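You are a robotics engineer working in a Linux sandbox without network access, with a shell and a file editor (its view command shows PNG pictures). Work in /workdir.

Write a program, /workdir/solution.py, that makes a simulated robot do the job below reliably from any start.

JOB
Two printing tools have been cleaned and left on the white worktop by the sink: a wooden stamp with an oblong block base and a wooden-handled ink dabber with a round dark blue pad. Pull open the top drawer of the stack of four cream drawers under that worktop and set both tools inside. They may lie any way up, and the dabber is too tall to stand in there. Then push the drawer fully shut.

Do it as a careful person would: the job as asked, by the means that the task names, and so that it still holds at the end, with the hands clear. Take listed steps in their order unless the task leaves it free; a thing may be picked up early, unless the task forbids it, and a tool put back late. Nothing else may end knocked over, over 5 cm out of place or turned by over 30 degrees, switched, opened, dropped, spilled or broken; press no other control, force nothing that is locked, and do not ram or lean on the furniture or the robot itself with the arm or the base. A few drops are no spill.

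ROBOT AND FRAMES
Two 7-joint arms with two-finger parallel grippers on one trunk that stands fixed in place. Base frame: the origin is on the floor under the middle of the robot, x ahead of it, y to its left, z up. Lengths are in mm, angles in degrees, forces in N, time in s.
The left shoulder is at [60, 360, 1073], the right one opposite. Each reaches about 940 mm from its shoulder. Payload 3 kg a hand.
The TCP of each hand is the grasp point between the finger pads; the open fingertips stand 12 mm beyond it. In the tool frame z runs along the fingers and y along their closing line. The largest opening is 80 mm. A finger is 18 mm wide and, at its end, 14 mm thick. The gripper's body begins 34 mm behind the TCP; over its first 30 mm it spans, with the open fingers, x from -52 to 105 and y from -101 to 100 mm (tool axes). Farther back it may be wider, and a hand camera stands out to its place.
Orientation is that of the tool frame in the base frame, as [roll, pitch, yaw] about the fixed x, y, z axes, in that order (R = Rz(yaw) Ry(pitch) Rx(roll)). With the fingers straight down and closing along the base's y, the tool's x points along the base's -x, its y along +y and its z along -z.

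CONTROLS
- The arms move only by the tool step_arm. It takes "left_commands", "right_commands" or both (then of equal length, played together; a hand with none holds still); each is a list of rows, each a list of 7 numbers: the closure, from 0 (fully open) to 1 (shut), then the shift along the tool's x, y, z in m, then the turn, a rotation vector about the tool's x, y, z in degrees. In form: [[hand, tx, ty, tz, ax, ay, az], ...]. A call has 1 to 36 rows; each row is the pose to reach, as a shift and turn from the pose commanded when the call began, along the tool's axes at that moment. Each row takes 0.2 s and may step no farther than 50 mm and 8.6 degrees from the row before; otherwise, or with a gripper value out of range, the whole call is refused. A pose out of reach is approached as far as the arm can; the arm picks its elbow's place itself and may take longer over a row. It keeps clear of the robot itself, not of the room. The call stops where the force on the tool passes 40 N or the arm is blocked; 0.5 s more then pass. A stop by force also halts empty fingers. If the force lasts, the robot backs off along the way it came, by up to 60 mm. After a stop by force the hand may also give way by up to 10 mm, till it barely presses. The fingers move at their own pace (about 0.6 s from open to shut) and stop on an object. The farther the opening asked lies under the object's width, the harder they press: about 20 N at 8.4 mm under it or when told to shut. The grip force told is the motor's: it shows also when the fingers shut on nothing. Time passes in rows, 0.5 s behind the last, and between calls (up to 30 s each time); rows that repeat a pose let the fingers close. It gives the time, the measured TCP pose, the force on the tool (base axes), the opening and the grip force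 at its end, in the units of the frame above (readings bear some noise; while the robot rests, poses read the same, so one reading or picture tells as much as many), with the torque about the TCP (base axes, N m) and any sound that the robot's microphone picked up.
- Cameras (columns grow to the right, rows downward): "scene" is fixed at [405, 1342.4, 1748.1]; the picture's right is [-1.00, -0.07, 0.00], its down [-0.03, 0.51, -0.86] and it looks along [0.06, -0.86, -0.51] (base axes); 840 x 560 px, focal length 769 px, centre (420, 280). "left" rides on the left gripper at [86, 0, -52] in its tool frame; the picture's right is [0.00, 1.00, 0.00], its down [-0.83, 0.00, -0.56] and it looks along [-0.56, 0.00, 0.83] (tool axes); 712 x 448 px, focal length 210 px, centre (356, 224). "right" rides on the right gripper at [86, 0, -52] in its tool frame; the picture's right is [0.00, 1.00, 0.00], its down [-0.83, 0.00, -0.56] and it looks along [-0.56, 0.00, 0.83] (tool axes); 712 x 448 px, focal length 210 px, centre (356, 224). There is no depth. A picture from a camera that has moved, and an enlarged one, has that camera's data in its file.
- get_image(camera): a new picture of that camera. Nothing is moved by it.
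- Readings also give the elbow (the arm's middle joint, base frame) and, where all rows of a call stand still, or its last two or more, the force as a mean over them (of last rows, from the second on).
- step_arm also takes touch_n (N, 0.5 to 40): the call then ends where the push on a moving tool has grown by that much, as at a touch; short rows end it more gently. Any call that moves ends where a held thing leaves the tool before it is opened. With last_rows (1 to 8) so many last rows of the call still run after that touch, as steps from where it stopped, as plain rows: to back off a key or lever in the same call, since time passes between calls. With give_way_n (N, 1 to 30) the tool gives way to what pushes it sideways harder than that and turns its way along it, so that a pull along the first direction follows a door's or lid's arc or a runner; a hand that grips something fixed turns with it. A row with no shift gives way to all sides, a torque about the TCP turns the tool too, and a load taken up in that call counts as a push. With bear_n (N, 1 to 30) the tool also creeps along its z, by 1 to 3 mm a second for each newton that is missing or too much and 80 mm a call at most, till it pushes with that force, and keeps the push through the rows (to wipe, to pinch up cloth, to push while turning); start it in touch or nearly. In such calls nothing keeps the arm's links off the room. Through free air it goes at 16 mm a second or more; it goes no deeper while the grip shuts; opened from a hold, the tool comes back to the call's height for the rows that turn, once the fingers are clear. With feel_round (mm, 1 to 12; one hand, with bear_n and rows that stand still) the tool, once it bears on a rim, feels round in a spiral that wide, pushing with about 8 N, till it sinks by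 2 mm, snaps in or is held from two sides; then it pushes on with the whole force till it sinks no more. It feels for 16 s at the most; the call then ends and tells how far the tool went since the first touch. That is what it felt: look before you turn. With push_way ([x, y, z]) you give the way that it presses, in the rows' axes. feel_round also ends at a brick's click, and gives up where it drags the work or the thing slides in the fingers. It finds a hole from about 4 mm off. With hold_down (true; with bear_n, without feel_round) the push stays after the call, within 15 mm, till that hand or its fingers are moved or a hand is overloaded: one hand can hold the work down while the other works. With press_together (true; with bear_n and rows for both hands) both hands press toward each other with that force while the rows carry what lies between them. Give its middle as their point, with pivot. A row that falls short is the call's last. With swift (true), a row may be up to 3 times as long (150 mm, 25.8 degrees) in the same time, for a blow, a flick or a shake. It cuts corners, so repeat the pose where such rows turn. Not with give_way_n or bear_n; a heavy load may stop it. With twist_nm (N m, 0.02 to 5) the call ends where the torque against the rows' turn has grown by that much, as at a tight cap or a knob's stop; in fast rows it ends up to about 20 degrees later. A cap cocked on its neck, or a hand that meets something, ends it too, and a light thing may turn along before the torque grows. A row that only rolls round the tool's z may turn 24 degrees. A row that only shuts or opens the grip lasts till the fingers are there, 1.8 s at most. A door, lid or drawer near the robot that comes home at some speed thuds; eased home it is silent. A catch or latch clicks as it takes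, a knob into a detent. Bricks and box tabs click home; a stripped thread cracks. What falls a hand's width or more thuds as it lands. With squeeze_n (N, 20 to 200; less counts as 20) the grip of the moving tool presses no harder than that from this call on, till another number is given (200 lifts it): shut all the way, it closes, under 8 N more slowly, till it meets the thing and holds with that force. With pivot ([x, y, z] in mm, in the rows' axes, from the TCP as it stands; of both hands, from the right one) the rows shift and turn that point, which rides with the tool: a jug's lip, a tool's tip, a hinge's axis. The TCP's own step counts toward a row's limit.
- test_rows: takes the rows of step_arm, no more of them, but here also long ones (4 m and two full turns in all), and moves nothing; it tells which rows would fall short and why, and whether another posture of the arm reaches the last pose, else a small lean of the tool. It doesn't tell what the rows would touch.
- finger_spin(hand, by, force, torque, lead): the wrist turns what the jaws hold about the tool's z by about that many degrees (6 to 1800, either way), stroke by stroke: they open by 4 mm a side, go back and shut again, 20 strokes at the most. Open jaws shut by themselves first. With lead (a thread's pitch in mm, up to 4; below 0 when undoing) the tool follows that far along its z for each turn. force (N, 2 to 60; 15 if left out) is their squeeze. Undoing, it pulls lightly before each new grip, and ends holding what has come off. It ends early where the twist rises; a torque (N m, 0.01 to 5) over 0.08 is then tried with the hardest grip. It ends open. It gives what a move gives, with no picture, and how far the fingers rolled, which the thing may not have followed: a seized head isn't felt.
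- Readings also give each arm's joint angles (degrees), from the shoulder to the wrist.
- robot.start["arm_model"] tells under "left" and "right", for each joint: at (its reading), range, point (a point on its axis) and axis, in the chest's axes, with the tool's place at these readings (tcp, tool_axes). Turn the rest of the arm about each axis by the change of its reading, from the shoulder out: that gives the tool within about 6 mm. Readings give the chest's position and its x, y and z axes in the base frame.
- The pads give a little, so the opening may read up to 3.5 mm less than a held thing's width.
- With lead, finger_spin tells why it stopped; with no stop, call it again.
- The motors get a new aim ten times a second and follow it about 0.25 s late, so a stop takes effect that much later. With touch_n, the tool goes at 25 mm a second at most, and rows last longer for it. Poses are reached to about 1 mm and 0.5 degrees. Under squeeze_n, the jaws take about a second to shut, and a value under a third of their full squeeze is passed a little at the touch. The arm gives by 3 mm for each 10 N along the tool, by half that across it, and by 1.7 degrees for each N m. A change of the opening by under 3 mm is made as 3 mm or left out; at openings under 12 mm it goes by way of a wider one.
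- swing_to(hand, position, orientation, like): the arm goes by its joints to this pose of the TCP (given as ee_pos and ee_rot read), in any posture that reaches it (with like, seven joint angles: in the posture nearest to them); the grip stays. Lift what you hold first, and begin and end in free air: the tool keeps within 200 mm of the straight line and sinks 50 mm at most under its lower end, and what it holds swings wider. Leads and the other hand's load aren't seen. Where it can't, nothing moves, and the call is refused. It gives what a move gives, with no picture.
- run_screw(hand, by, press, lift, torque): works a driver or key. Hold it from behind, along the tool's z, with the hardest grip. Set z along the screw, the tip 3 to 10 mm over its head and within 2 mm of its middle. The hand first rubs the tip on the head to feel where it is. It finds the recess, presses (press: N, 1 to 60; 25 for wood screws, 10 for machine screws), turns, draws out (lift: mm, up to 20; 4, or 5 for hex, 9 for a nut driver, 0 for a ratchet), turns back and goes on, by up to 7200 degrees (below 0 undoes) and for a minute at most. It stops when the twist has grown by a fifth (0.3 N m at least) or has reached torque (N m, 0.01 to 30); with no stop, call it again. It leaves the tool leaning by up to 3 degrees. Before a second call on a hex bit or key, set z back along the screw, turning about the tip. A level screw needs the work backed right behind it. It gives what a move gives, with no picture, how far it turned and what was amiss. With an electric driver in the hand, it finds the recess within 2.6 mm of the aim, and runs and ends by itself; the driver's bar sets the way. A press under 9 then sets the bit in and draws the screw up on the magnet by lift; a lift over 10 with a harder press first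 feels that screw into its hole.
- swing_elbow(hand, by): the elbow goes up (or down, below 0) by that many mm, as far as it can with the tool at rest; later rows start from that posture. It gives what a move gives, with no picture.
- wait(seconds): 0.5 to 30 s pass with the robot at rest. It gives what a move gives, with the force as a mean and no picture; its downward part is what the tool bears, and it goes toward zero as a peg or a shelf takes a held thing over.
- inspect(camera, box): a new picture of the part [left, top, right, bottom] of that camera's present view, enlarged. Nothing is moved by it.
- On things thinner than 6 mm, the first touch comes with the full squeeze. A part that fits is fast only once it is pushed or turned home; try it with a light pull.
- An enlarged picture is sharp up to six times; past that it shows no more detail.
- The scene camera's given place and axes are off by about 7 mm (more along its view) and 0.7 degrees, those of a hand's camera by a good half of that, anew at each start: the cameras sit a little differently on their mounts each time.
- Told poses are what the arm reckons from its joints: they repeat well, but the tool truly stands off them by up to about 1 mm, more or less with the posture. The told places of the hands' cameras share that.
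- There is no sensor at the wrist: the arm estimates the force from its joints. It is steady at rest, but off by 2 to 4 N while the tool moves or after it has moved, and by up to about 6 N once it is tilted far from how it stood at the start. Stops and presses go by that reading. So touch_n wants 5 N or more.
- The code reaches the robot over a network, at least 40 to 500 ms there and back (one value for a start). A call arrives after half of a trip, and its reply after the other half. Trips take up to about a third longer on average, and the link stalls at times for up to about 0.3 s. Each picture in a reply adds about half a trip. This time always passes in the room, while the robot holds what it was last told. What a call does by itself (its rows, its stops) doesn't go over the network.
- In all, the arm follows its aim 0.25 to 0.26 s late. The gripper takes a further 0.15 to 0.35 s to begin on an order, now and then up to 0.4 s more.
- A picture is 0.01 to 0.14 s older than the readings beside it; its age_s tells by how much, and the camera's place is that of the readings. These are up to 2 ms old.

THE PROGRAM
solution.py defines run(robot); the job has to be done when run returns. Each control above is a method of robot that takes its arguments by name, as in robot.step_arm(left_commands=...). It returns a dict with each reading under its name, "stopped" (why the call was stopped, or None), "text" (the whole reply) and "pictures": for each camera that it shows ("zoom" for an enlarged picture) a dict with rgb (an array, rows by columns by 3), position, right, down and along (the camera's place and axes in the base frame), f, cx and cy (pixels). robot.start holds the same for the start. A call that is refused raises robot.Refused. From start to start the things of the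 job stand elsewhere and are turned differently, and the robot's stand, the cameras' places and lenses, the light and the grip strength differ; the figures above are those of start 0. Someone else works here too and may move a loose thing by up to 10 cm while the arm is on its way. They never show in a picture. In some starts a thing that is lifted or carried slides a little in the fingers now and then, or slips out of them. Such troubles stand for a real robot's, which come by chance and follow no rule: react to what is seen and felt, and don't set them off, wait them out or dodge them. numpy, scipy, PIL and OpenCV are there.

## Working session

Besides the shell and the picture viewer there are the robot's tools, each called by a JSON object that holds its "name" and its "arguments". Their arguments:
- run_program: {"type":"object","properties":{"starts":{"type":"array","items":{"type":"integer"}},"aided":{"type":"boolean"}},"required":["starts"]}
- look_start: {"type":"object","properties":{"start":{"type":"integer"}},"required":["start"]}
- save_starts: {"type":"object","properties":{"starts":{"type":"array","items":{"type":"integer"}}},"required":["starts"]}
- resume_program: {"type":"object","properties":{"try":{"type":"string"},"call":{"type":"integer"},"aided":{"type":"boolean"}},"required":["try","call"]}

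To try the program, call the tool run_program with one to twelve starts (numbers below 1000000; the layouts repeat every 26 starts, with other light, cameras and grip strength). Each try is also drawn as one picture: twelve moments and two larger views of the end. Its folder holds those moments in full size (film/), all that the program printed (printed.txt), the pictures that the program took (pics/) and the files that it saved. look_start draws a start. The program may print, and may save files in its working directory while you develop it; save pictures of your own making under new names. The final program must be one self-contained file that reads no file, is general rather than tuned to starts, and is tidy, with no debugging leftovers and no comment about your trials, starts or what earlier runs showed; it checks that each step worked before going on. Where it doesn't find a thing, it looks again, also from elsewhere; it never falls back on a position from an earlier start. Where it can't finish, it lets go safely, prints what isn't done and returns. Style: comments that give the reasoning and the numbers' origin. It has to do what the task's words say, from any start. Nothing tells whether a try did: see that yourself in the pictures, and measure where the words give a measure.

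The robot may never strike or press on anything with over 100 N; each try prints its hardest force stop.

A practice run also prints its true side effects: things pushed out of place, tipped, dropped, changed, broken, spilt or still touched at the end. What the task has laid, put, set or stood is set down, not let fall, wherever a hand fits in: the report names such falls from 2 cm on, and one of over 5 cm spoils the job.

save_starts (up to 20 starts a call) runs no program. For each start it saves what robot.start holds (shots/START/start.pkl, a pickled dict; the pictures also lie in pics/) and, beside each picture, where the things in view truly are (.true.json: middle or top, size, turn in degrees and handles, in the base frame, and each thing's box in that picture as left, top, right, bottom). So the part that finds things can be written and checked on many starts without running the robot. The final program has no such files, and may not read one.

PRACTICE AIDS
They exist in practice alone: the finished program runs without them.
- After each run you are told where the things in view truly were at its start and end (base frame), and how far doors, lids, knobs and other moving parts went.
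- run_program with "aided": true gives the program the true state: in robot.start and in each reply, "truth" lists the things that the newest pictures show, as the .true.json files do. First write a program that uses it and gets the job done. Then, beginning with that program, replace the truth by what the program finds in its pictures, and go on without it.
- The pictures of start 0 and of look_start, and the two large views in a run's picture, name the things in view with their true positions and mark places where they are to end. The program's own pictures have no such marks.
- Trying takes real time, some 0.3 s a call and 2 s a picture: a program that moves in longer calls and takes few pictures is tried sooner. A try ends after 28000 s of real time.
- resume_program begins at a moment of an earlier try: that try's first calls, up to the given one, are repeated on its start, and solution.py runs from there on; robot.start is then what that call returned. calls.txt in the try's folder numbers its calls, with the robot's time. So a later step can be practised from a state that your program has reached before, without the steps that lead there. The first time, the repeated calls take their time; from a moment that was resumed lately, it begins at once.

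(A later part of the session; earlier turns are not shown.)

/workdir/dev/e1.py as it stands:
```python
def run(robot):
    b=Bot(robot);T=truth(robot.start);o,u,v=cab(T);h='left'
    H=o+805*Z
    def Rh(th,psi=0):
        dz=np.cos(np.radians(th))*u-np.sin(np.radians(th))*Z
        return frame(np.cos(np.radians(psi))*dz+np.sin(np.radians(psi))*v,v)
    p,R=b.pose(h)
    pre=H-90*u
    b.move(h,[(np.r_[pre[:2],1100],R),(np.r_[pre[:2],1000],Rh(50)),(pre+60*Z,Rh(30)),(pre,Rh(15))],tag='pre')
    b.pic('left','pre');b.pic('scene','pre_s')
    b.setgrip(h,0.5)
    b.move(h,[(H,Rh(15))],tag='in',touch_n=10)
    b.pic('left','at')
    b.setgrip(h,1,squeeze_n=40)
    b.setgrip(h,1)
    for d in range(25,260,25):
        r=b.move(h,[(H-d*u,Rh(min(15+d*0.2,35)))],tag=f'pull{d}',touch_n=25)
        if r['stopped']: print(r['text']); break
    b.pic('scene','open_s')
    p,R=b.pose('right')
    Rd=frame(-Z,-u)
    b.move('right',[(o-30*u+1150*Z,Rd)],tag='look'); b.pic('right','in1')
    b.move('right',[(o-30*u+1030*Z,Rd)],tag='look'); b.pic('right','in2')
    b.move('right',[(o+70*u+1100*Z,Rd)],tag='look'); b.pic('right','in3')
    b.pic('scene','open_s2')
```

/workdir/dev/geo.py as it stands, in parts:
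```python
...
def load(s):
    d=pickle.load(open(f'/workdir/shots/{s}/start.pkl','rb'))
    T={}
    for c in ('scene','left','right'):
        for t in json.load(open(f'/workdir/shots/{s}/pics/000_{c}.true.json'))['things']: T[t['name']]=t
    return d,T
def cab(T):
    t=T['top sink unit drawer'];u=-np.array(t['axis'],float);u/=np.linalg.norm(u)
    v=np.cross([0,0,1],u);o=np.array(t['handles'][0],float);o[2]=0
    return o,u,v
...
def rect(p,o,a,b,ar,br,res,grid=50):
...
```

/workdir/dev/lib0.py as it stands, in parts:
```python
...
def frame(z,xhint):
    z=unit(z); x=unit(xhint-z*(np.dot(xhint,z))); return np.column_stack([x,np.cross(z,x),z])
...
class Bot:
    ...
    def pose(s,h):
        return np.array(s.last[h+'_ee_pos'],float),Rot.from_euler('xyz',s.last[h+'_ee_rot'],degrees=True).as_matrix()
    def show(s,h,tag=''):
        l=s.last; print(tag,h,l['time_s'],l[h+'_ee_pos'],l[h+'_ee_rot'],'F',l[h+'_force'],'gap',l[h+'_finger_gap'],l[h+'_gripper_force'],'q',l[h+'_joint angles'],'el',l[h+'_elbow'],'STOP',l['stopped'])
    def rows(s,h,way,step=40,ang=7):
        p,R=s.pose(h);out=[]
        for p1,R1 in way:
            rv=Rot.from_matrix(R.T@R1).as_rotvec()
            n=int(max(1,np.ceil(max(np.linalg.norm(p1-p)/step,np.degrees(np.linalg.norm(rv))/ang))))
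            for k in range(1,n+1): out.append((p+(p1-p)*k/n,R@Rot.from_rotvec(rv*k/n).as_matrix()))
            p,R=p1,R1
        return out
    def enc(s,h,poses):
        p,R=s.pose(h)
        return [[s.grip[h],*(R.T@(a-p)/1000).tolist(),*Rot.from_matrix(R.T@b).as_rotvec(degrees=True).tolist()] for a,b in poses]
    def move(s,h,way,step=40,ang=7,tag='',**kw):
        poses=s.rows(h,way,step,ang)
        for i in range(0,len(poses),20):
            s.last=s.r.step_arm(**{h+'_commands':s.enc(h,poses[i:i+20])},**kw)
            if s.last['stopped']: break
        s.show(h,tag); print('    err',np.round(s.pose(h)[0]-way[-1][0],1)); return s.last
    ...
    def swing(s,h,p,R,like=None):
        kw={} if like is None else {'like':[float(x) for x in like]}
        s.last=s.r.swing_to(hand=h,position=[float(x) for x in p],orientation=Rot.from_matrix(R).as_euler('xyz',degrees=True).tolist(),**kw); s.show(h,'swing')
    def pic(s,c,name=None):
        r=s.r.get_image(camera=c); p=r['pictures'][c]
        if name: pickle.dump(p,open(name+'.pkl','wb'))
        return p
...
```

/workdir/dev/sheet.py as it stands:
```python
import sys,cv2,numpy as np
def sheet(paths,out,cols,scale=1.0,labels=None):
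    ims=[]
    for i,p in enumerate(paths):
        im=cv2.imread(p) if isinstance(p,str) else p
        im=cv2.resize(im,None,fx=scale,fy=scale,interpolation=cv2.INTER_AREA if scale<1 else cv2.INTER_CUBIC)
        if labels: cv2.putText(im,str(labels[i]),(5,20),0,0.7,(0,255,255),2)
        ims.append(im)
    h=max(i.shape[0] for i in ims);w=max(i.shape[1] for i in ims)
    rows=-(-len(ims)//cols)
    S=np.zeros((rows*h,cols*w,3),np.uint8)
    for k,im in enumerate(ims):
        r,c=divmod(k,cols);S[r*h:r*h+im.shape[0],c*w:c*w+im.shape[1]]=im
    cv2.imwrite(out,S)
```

```bash
cd /workdir; ls -R runs/003_start0 | head -80; head -20 runs/003_start0/printed.txt; cat runs/003_start15/printed.txt | head; cat runs/003_start15/calls.txt
```

```text
runs/003_start0:
at.pkl
calls.txt
film
film.png
in1.pkl
in2.pkl
in3.pkl
open_s.pkl
open_s2.pkl
pics
pre.pkl
pre_s.pkl
printed.txt
solution.py

runs/003_start0/film:
00_0s.png
01_7s.png
02_8s.png
03_14s.png
04_21s.png
05_26s.png
06_32s.png
07_37s.png
08_37s.png
09_44s.png
10_44s.png
11_45s.png

runs/003_start0/pics:
000_left.json
000_left.png
000_right.json
000_right.png
000_scene.json
000_scene.png
004_left.json
004_left.png
005_scene.json
005_scene.png
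009_left.json
009_left.png
026_scene.json
026_scene.png
028_right.json
028_right.png
030_right.json
030_right.png
033_right.json
033_right.png
034_scene.json
034_scene.png
pre left 7.4 [461.8, 121.5, 805.8] [104.8, 0.2, 89.8] F [1.7, 0.9, 0.0] gap 79.9 0.1 q [2.6, 33.0, 37.1, 152.0, -142.6, 86.0, 74.2] el [285.1, 299.8, 1301.8] STOP None
    err [-0.2 -1.5  0.8]
grip left 10.0 [461.2, 122.9, 804.7] [105.0, -0.1, 90.0] F [3.1, 1.3, 0.6] gap 40.0 0.1 q [2.7, 33.0, 37.0, 152.0, -142.4, 86.0, 74.0] el [285.1, 299.8, 1301.8] STOP None
in left 14.4 [553.0, 122.8, 805.2] [105.0, -0.1, 90.0] F [-0.3, 1.8, 0.2] gap 40.0 0.0 q [-0.6, 36.0, 32.3, 140.1, -149.8, 76.4, 69.3] el [303.3, 318.9, 1287.0] STOP None
    err [ 1.  -0.2  0.2]
grip left 17.6 [552.4, 122.9, 804.3] [105.0, 0.0, 90.0] F [0.2, 1.1, -2.4] gap 11.9 20.1 q [-0.6, 36.1, 32.3, 140.1, -149.8, 76.5, 69.3] el [302.8, 318.0, 1287.1] STOP None
grip left 19.0 [552.4, 122.9, 804.3] [105.0, 0.0, 90.0] F [-0.8, 1.1, -4.6] gap 11.9 20.4 q [-0.6, 36.1, 32.3, 140.1, -149.8, 76.5, 69.3] el [302.8, 318.0, 1287.1] STOP None
pull25 left 20.8 [529.3, 122.7, 804.6] [109.5, -0.1, 90.2] F [6.5, -0.1, -7.8] gap 11.9 19.9 q [-1.5, 33.1, 34.3, 142.8, -146.2, 72.2, 69.0] el [291.0, 319.9, 1299.8] STOP None
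    err [ 2.3 -0.3 -0.4]
pull50 left 22.8 [501.8, 122.9, 804.5] [115.3, 0.2, 89.7] F [5.0, -2.3, -11.0] gap 11.9 19.7 q [-2.9, 29.5, 36.5, 145.7, -142.9, 65.9, 68.6] el [276.0, 322.1, 1315.2] STOP None
    err [-0.2 -0.1 -0.5]
pull75 left 24.6 [477.4, 123.0, 804.4] [119.9, 0.1, 90.0] F [5.6, -2.1, -9.3] gap 11.9 19.8 q [-3.7, 26.6, 38.4, 148.0, -139.0, 61.2, 68.0] el [262.1, 322.1, 1326.9] STOP None
    err [ 0.4  0.  -0.6]
pull100 left 26.4 [451.9, 122.9, 804.9] [125.0, 0.0, 90.0] F [6.4, -2.5, -13.1] gap 11.7 19.7 q [-4.6, 23.5, 40.3, 150.1, -135.1, 55.6, 67.1] el [247.8, 322.0, 1337.9] STOP None
    err [-0.1 -0.1 -0.1]
pull125 left 28.1 [427.7, 123.1, 804.9] [125.0, 0.1, 90.0] F [6.9, -2.1, -15.4] gap 11.7 19.5 q [-3.5, 22.0, 41.9, 153.1, -133.3, 57.1, 69.0] el [237.8, 316.1, 1343.0] STOP None
    err [ 0.7  0.1 -0.1]
pull150 left 29.9 [401.4, 123.0, 805.0] [125.0, 0.0, 90.0] F [5.6, -1.2, -13.5] gap 11.7 20.1 q [-3.6, 20.9, 44.9, 156.3, -131.0, 59.2, 70.5] el [231.0, 312.2, 1347.0] STOP None
    err [-0.6  0.   0. ]
pull175 left 31.7 [377.4, 123.0, 805.0] [125.0, 0.0, 90.0] F [5.9, -2.7, -15.8] gap 11.7 19.9 q [-2.1, 19.7, 46.8, 158.9, -128.4, 60.6, 72.3] el [222.0, 305.9, 1350.9] STOP None
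Traceback (most recent call last):
  File "solution.py", line 79, in run
    b.move(h,[(np.r_[pre[:2],1100],R),(np.r_[pre[:2],1000],Rh(50)),(pre+60*Z,Rh(30)),(pre,Rh(15))],tag='pre')
    ~~~~~~^^^^^^^^^^^^^^^^^^^^^^^^^^^^^^^^^^^^^^^^^^^^^^^^^^^^^^^^^^^^^^^^^^^^^^^^^^^^^^^^^^^^^^^^^^^^^^^^^^^
  File "solution.py", line 53, in move
    s.last=s.r.step_arm(**{h+'_commands':s.enc(h,poses[i:i+20])},**kw)
1 4.8 s step_arm
```

View /workdir/runs/003_start0/film.png

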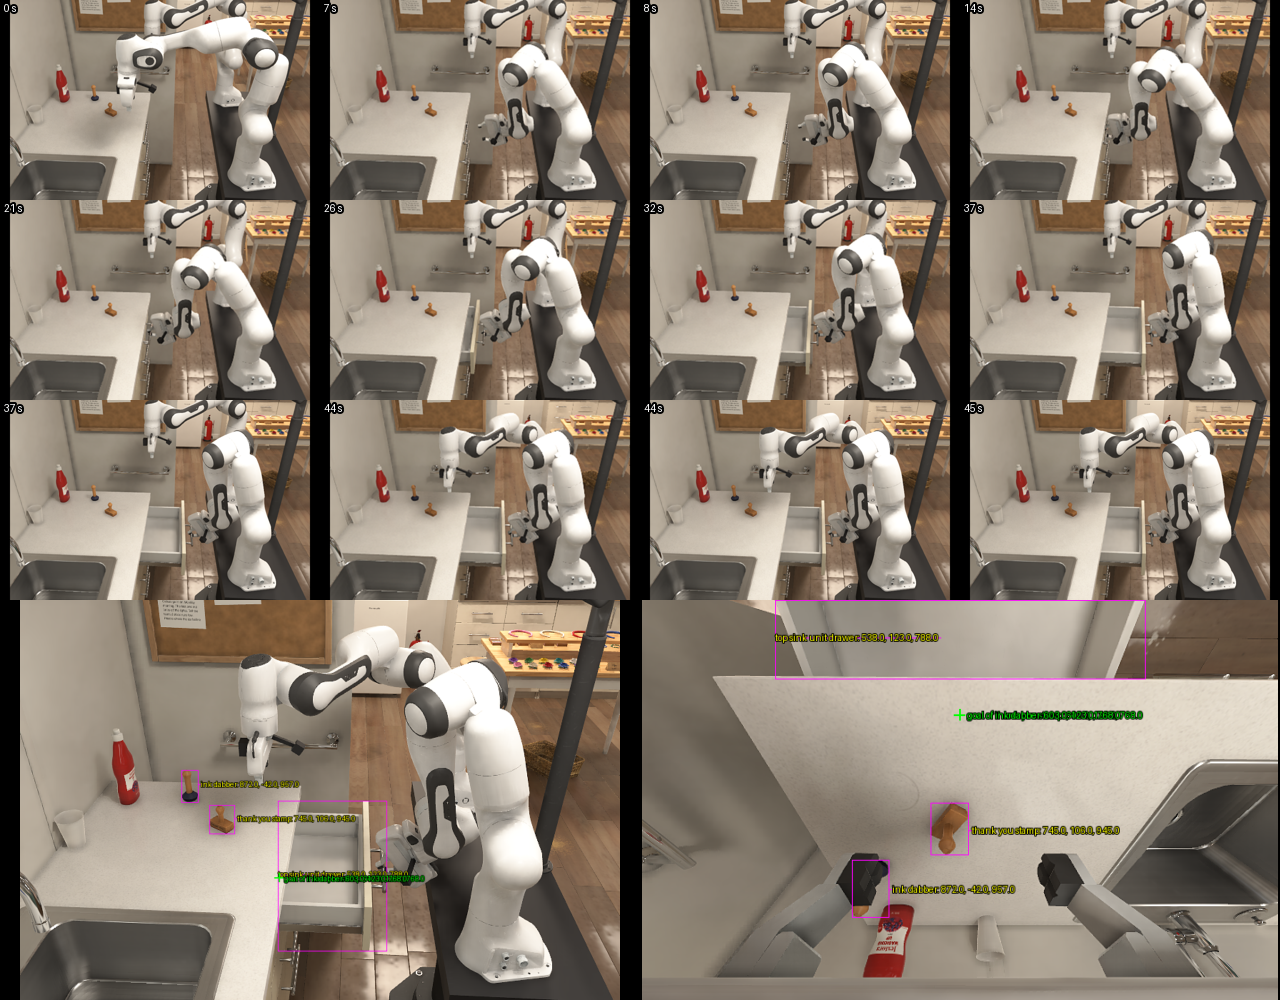

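```bash
cd /workdir; python3 -c "
import sys; sys.path.insert(0,'dev')
from sheet import sheet
sheet(['runs/003_start0/pics/'+x+'.png' for x in ('004_left','009_left','028_right','030_right','026_scene','034_scene')],'dev/a.png',2,1.0)
"
```

```text
(no output)
```

View /workdir/dev/a.png

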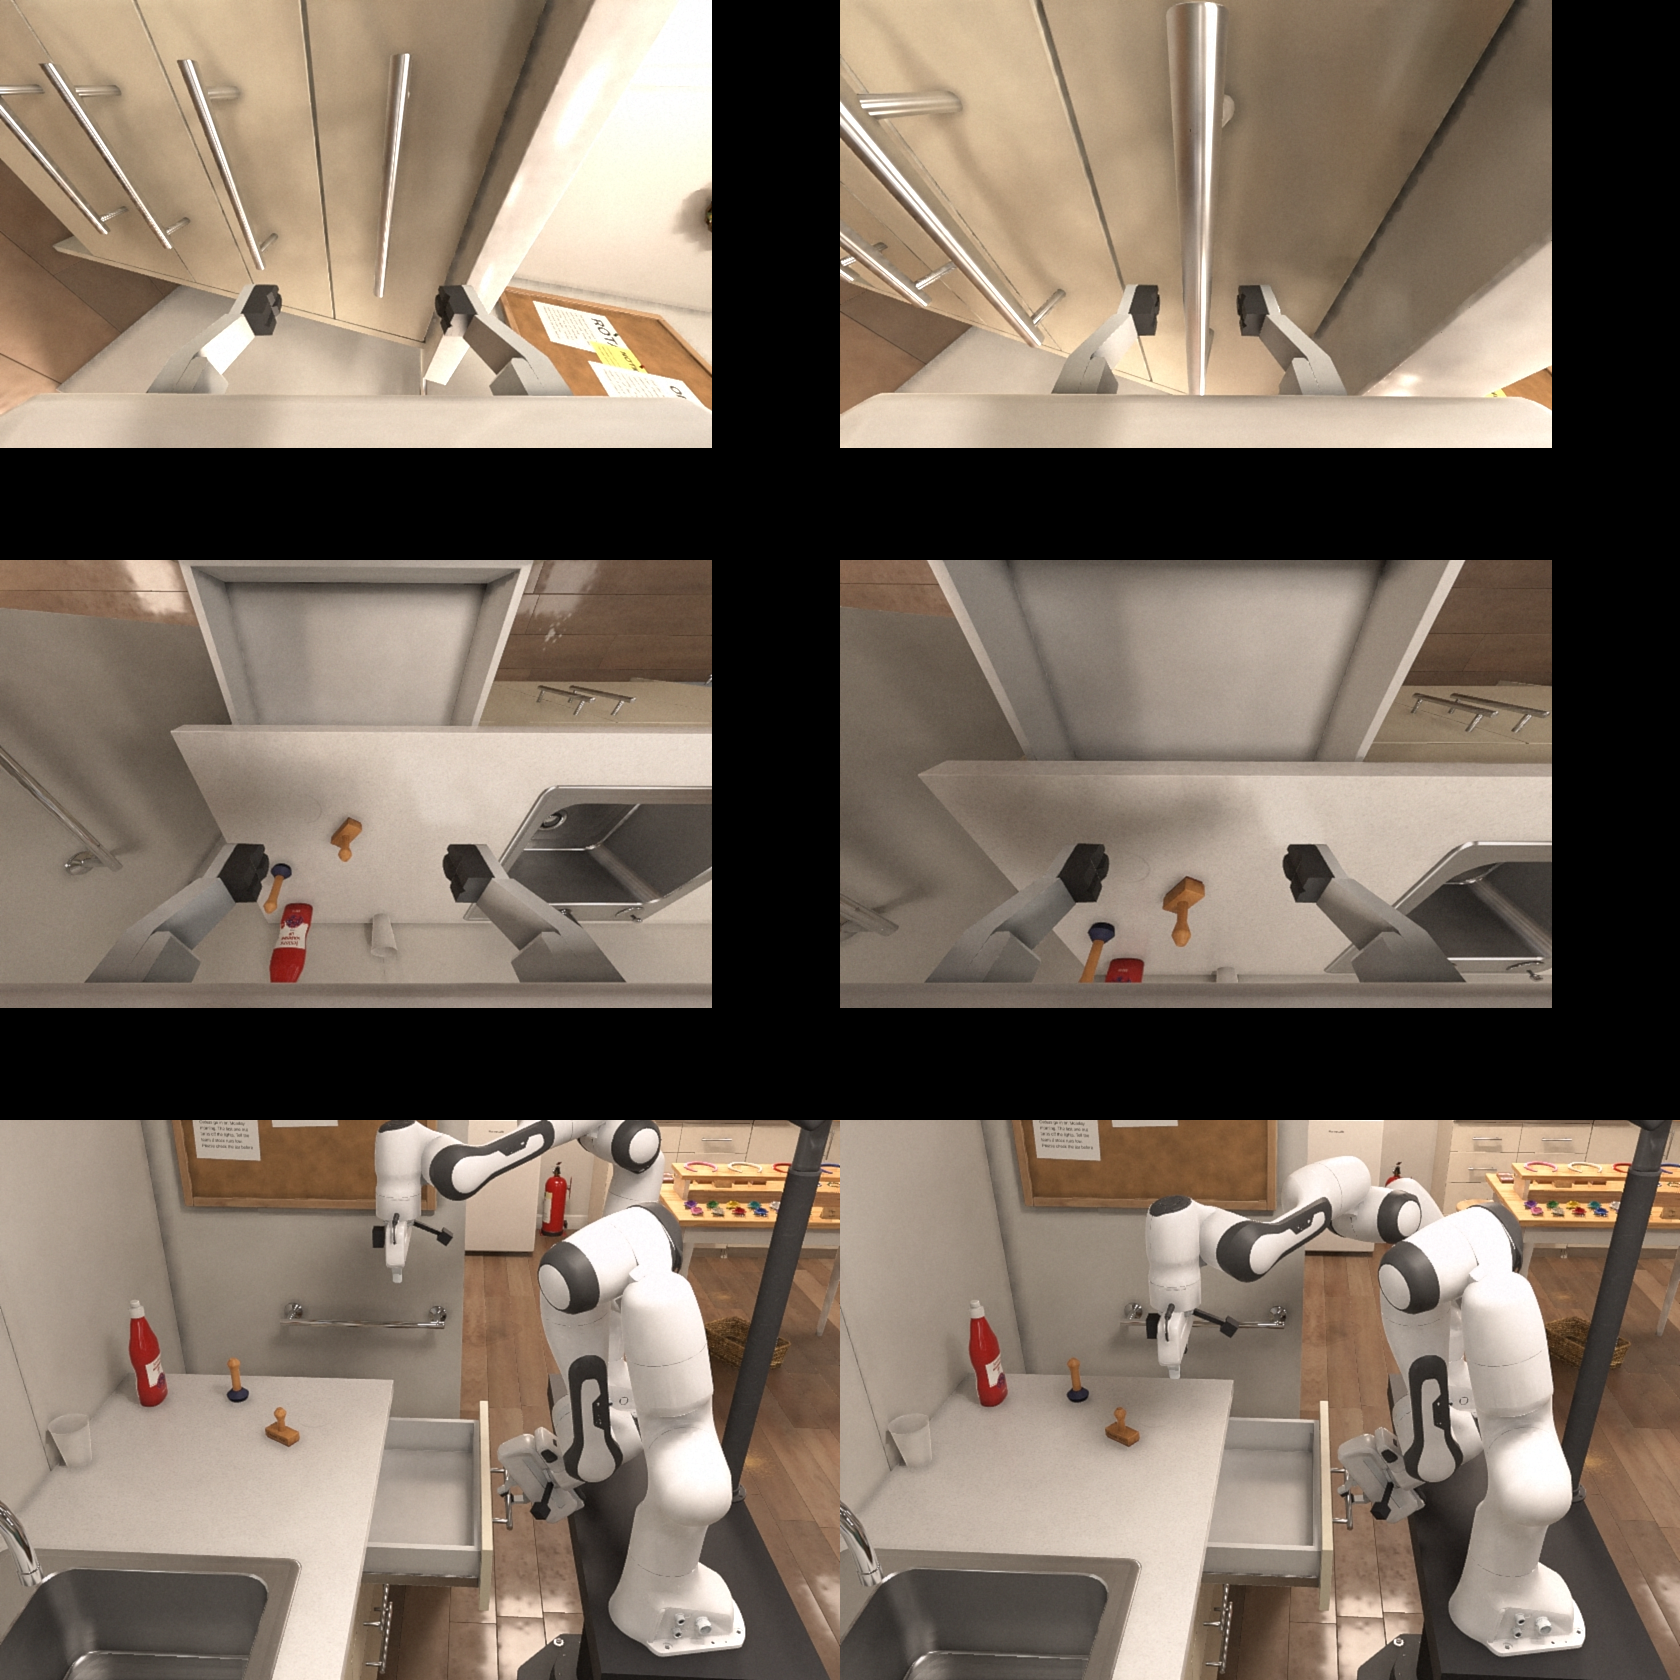

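```bash
cd /workdir; python3 - <<'E'
s=open('dev/lib0.py').read()
s=s.replace("s.n=0\n","s.n=0; s.cmd={h:s.pose(h) for h in s.grip}\n")
s=s.replace("p,R=s.pose(h);out=[]","p,R=s.cmd[h];out=[]")
s=s.replace("""    def enc(s,h,poses):
        p,R=s.pose(h)""","""    def enc(s,h,poses):
        p,R=s.cmd[h]""")
s=s.replace("""        for i in range(0,len(poses),20):
            s.last=s.r.step_arm(**{h+'_commands':s.enc(h,poses[i:i+20])},**kw)
            if s.last['stopped']: break""","""        for i in range(0,len(poses),36):
            s.last=s.r.step_arm(**{h+'_commands':s.enc(h,poses[i:i+36])},**kw)
            s.cmd[h]=poses[i:i+36][-1]
            if s.last['stopped']: s.cmd[h]=s.pose(h); print(s.last['text'].split('time_s')[0]); break""")
s=s.replace("s.show(h,'swing')","s.show(h,'swing'); s.cmd[h]=(np.array(p,float),R)")
open('dev/lib0.py','w').write(s)
E
sed -i 's/touch_n=25/touch_n=15/' dev/e1.py; cat dev/lib0.py dev/e1.py > solution.py
```

```text
(no output)
```

{"name": "run_program", "arguments": {"starts": [15,18], "aided": true}}

```text
start 15: the program ran to its end; ended at 43 s after 26 calls; force stops 2, the hardest at 58 N; side effects: none; picture: runs/004_start15/film.png
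truly, at the start (base frame, mm): top sink unit drawer middle [503.0, -541.0, 788.0], slid to 0.0 (shut 0.0, open 455.0); thank you stamp middle [578.0, -437.0, 945.0], turned -77.0 degrees; ink dabber middle [596.0, -605.0, 957.0], turned -48.0 degrees; washing-up liquid middle [580.0, -835.0, 1022.0], turned -135.0 degrees
truly, at the end (base frame, mm): top sink unit drawer middle [503.0, -541.0, 788.0], slid to 0.0 (shut 0.0, open 455.0); thank you stamp middle [578.0, -437.0, 945.0], turned -77.0 degrees; ink dabber middle [596.0, -605.0, 957.0], turned -48.0 degrees
truly, parts that move: top sink unit drawer slides from 0 (shut) to 455 (open) mm: 0 at the start, 0 to 0 on the way, 0 at the end; second sink unit drawer slides from 0 (shut) to 455 (open) mm: 0 at the start, 0 to 0 on the way, 0 at the end
4.0] el [159.1, 182.2, 1328.0] STOP None
    err [ -1.9  10.5 229.3]
pull100 left 24.1 [265.5, -309.7, 1053.2] [177.5, 13.0, 106.0] F [0.6, 0.0, 0.6] gap 0.0 16.6 q [48.1, 23.4, 29.2, 96.2, -17.7, 51.1, 10.1] el [157.9, 190.0, 1334.0] STOP None
    err [ 2.000e-01 -6.400e+00  2.482e+02]
pull125 left 25.9 [249.6, -309.7, 1072.6] [177.5, 13.1, 106.0] F [1.4, 0.5, -0.5] gap 0.0 16.6 q [48.7, 21.6, 30.0, 95.9, -16.9, 53.1, 10.8] el [150.1, 194.9, 1340.0] STOP None
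    err [  2.  -24.1 267.6]
pull150 left 27.7 [236.4, -309.7, 1089.4] [177.5, 13.0, 106.0] F [0.1, 1.1, -0.6] gap 0.0 16.6 q [49.3, 20.4, 30.6, 95.2, -16.4, 55.1, 11.5] el [143.1, 199.2, 1345.0] STOP None
    err [  6.5 -41.8 284.4]
pull175 left 28.8 [236.6, -309.8, 1089.5] [177.5, 13.1, 106.0] F [0.1, 1.1, -0.4] gap 0.0 16.4 q [49.3, 20.4, 30.6, 95.2, -16.4, 55.0, 11.5] el [143.1, 199.2, 1345.0] STOP None
    err [ 24.3 -59.5 284.5]
pull200 left 29.9 [236.6, -309.8, 1089.5] [177.5, 13.1, 106.0] F [0.1, 1.1, -0.4] gap 0.0 16.0 q [49.3, 20.4, 30.6, 95.2, -16.4, 55.0, 11.5] el [143.1, 199.2, 1345.0] STOP None
    err [ 42.  -77.2 284.5]
pull225 left 30.9 [236.6, -309.8, 1089.5] [177.5, 13.1, 106.0] F [0.1, 1.1, -0.5] gap 0.0 17.0 q [49.3, 20.4, 30.6, 95.2, -16.4, 55.0, 11.5] el [143.1, 199.2, 1345.0] STOP None
    err [ 59.7 -94.9 284.5]
pull250 left 32.1 [236.6, -309.8, 1089.5] [177.5, 13.1, 106.0] F [0.1, 1.0, -0.5] gap 0.0 16.5 q [49.3, 20.4, 30.6, 95.2, -16.4, 55.0, 11.5] el [143.1, 199.2, 1345.0] STOP None
    err [  77.4 -112.6  284.5]

look right 37.2 [323.4, -371.3, 1156.6] [177.9, -3.3, 139.9] F [2.5, 1.0, -0.5] gap 79.9 0.0 q [56.8, -74.8, -36.2, 147.7, -31.7, 99.8, 78.9] el [-57.0, -626.9, 1220.1] STOP stopped in row 7 (right hand): the force on the tool passed its limit at 46 N (the readings are from after the stop) (hand on the other arm); the commanded pose is now the measured one
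    err [  8.6 -18.5   6.6]

look right 39.9 [320.2, -365.9, 1095.3] [178.5, -8.8, 137.1] F [3.0, 1.2, 1.1] gap 79.9 0.1 q [64.4, -85.4, -46.9, 153.4, -39.4, 102.2, 89.8] el [-19.9, -666.1, 1155.0] STOP stopped in row 4 (left hand): the force on the tool passed its limit at 58 N (the readings are from after the stop) (hand on the other arm); the commanded pose is now the measured one
    err [  5.4 -13.1  65.3]
look right 42.0 [386.5, -423.9, 1102.8] [-179.9, 1.8, 134.8] F [0.6, 3.3, -0.3] gap 79.9 0.2 q [62.6, -76.4, -49.7, 146.8, -50.4, 98.3, 82.6] el [-19.7, -649.8, 1199.0] STOP None
    err [ 1.  -0.4  2.8]

start 18: the program ran to its end; ended at 17 s after 17 calls; force stops 3, the hardest at 60 N; side effects: none; picture: runs/004_start18/film.png
truly, at the start (base frame, mm): top sink unit drawer middle [538.0, -506.0, 788.0], slid to 0.0 (shut 0.0, open 455.0); thank you stamp middle [599.0, -391.0, 945.0], turned -55.0 degrees; ink dabber middle [445.0, -610.0, 957.0], turned -104.0 degrees
truly, at the end (base frame, mm): top sink unit drawer middle [538.0, -506.0, 788.0], slid to 0.0 (shut 0.0, open 455.0); thank you stamp middle [599.0, -391.0, 945.0], turned -55.0 degrees; ink dabber middle [445.0, -610.0, 957.0], turned -104.0 degrees; plastic cup middle [793.0, -565.0, 952.0], turned 45.0 degrees
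truly, parts that move: top sink unit drawer slides from 0 (shut) to 455 (open) mm: 0 at the start, 0 to 0 on the way, 0 at the end
 1366.0] STOP None
grip left 9.4 [371.1, -189.7, 1130.6] [-178.0, 0.8, 180.0] F [0.0, 1.1, -0.2] gap 0.0 20.1 q [48.9, 11.9, 12.8, 95.1, -2.5, 71.1, 62.1] el [141.0, 240.0, 1366.0] STOP None

pull25 left 10.8 [374.6, -192.5, 1125.3] [-177.7, 2.8, 177.5] F [1.5, 0.3, 0.5] gap 0.0 20.2 q [49.0, 11.9, 12.9, 96.3, -4.2, 68.8, 60.3] el [140.0, 239.0, 1366.0] STOP stopped in row 2 (left hand): the force on the tool changed by as much as was asked (hand on the other arm); the commanded pose now lies on the row's line, as far along as the tool got
    err [ 21.3 128.8 320.3]
time_s: 10.8
left_ee_pos: [374.6, -192.5, 1125.3]
left_ee_rot: [-177.7, 2.8, 177.5]
left_force: [1.5, 0.3, 0.5]
left_torque: [0.14, 0.26, 0.0]
left_finger_gap: 0.0
left_gripper_force: 20.2
left_joint angles: [49.0, 11.9, 12.9, 96.3, -4.2, 68.8, 60.3]
left_elbow: [140.0, 239.0, 1366.0]
right_ee_pos: [352.2, -391.5, 1143.4]
right_ee_rot: [179.0, 0.3, -179.9]
right_force: [0.4, 0.3, -1.2]
right_torque: [0.0, -0.02, 0.13]
right_finger_gap: 80.1
right_gripper_force: 0.0
right_joint angles: [-1.2, -49.8, -4.2, 150.4, -2.3, 79.2, -3.5]
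right_elbow: [-128.0, -362.1, 1339.9]
left joints allow a turn about the tool's z of: [270.0, -60.0]
chest position: [-0.1, 0.0, 1073.1]
chest axes: [[1.0, 0.0, 0.0], [0.0, 1.0, 0.0], [0.0, 0.0, 1.0]]
stops so far: 1, the hardest at 60 N
stopped in row 2 (left hand): the force on the tool changed by as much as was asked (hand on the other arm); the commanded pose now lies on the row's line, as far along as the tool got

look right 12.9 [343.8, -361.9, 1143.2] [176.0, 0.4, 155.4] F [1.4, 3.2, -1.2] gap 80.1 0.1 q [-5.8, -53.3, 2.2, 152.6, 5.4, 78.9, 19.1] el [-143.0, -335.9, 1328.0] STOP stopped in row 6 (left hand): the force on the tool passed its limit at 47 N (the readings are from after the stop) (hand on the other arm); the commanded pose is now the measured one
    err [ -6.  -44.1  -6.8]

look right 14.4 [346.2, -348.3, 1100.5] [174.9, -0.4, 146.0] F [-1.7, 0.6, 0.4] gap 80.1 0.2 q [-7.0, -53.2, 5.5, 158.7, 9.4, 72.3, 27.8] el [-140.9, -327.1, 1328.0] STOP stopped in row 3 (left hand): the force on the tool passed its limit at 40 N (the readings are from after the stop) (hand on the other arm); the commanded pose is now the measured one
    err [ -3.6 -30.5  70.5]
look right 16.0 [420.2, -388.6, 1099.6] [-178.3, 0.4, 135.2] F [0.5, 2.4, -0.4] gap 80.1 0.1 q [-14.3, -34.7, 9.2, 147.0, 4.0, 68.1, 36.6] el [-46.0, -319.1, 1379.1] STOP None
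    err [-0.3 -0.1 -0.4]
```

```bash
cd /workdir; cat > dev/t2.py <<'E'
import sys; sys.path.insert(0,'dev')
from geo import *
from sheet import sheet
Z=np.array([0,0,1.])
d,T=load(0);o,u,v=cab(T)
def ray(p,x,y): return p['along']+p['right']*(x-p['cx'])/p['f']+p['down']*(y-p['cy'])/p['f']
def tri(obs):
    A=np.zeros((3,3));b=np.zeros(3)
    for p,x,y in obs:
        r=ray(p,x,y);r/=np.linalg.norm(r);M=np.eye(3)-np.outer(r,r);A+=M;b+=M@p['position']
    return np.linalg.solve(A,b)
def loc(P): return np.round([(P-o)@u,(P-o)@v,P[2]])
R=d['pictures']['right'];L=d['pictures']['left'];S=d['pictures']['scene']
def onz(p,x,y,z): r=ray(p,x,y);return p['position']+r*(z-p['position'][2])/r[2]
print('wall foot',loc(onz(R,290,68,0)),loc(onz(L,179,59,0)),loc(onz(S,453,459,0)))
print('rail end',loc(tri([(R,141,70),(S,445,205)])),'flange',loc(tri([(R,95,87),(S,438,194)])),'flange2',loc(tri([(R,213,291),(S,294,191)])))
ld=lambda n:pickle.load(open(f'runs/003_start0/{n}.pkl','rb'))
a,b,s=ld('in1'),ld('in2'),ld('open_s')
ims=[rect(a,o+768*Z,v,u,(300,-300),(100,-300),0.7,25),rect(a,o+845*Z,v,u,(300,-300),(100,-300),0.7,25),rect(b,o+768*Z,v,u,(300,-300),(100,-300),0.7,25),rect(b,o+845*Z,v,u,(300,-300),(100,-300),0.7,25)]
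ims.append(rect(s,o+215*v,u,Z,(100,-400),(1000,650),0.7,25))
ims.append(rect(s,o-215*v,u,Z,(100,-400),(1000,650),0.7,25))
sheet(ims,'dev/a.png',2)
E
python3 dev/t2.py
```

```text
wall foot [-156. -582.    0.] [-137. -557.    0.] [-130. -616.    0.]
rail end [-104. -499.  949.] flange [ -87. -555.  952.] flange2 [ 303. -609.  916.]
```

View /workdir/dev/a.png

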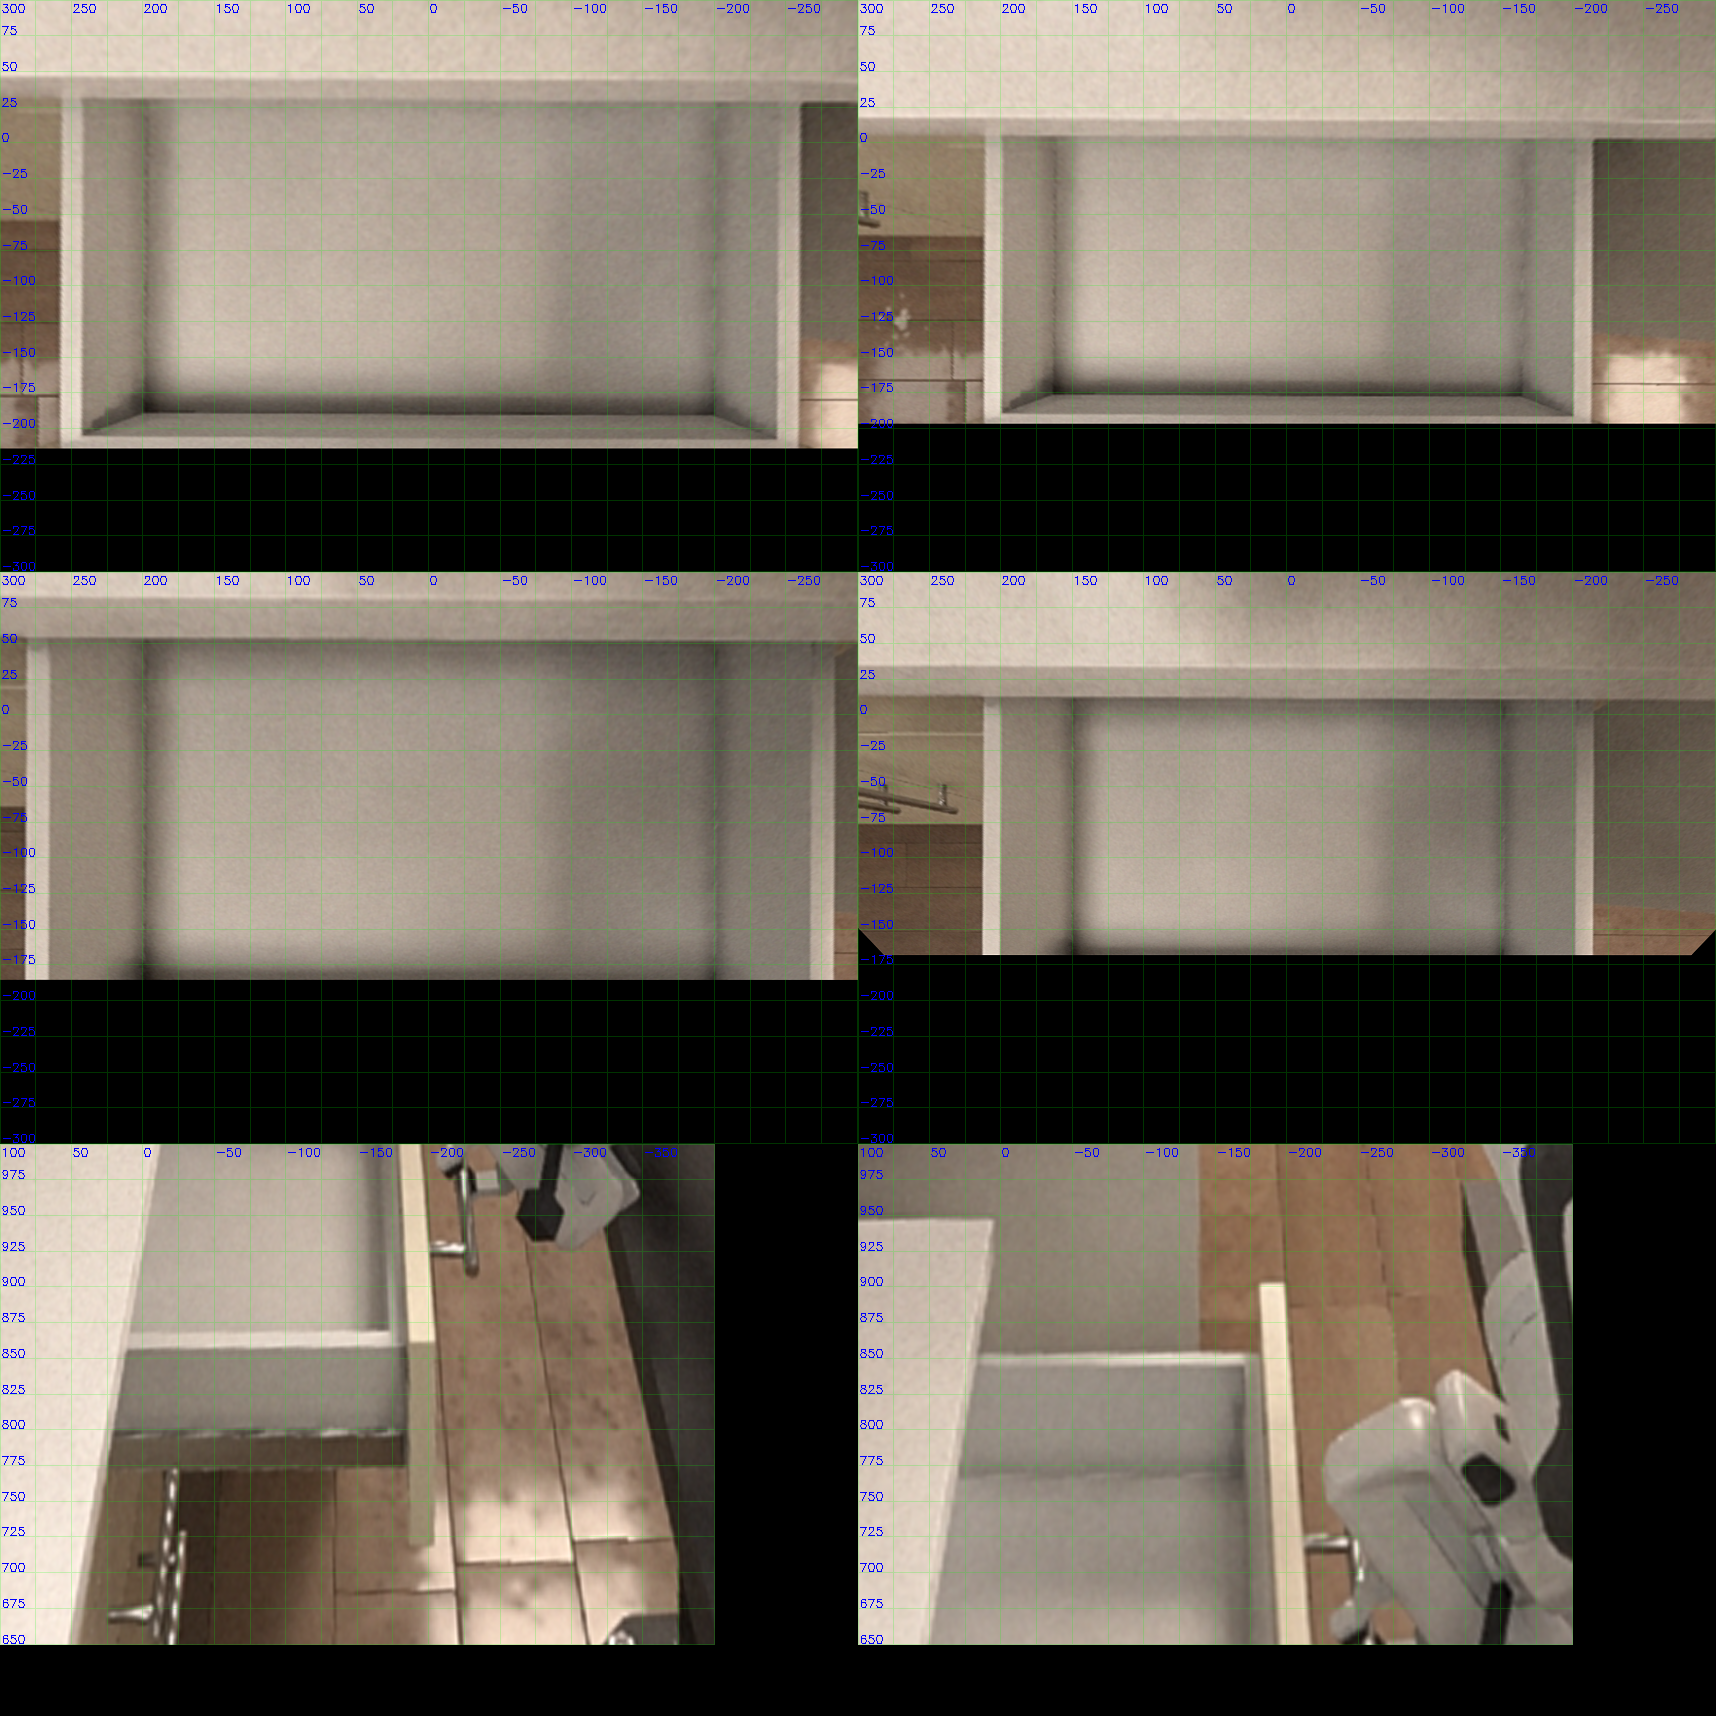

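```bash
cd /workdir; python3 - <<'E'
s=open('dev/e1.py').read()
s=s.replace("    p,R=b.pose(h)\n    pre","    b.move('right',[(o+250*u-250*v+1280*Z,frame(-Z,-u+v))],tag='park')\n    p,R=b.pose(h)\n    pre")
s=s.replace("    b.pic('left','pre');b.pic('scene','pre_s')\n","    if b.last['stopped']: return\n").replace("    b.pic('left','at')\n","")
s=s[:s.index("    p,R=b.pose('right')")]
s=s.replace("print(r['text']); ","")
open('dev/e1.py','w').write(s)
E
cat dev/lib0.py dev/e1.py > solution.py
```

```text
(no output)
```

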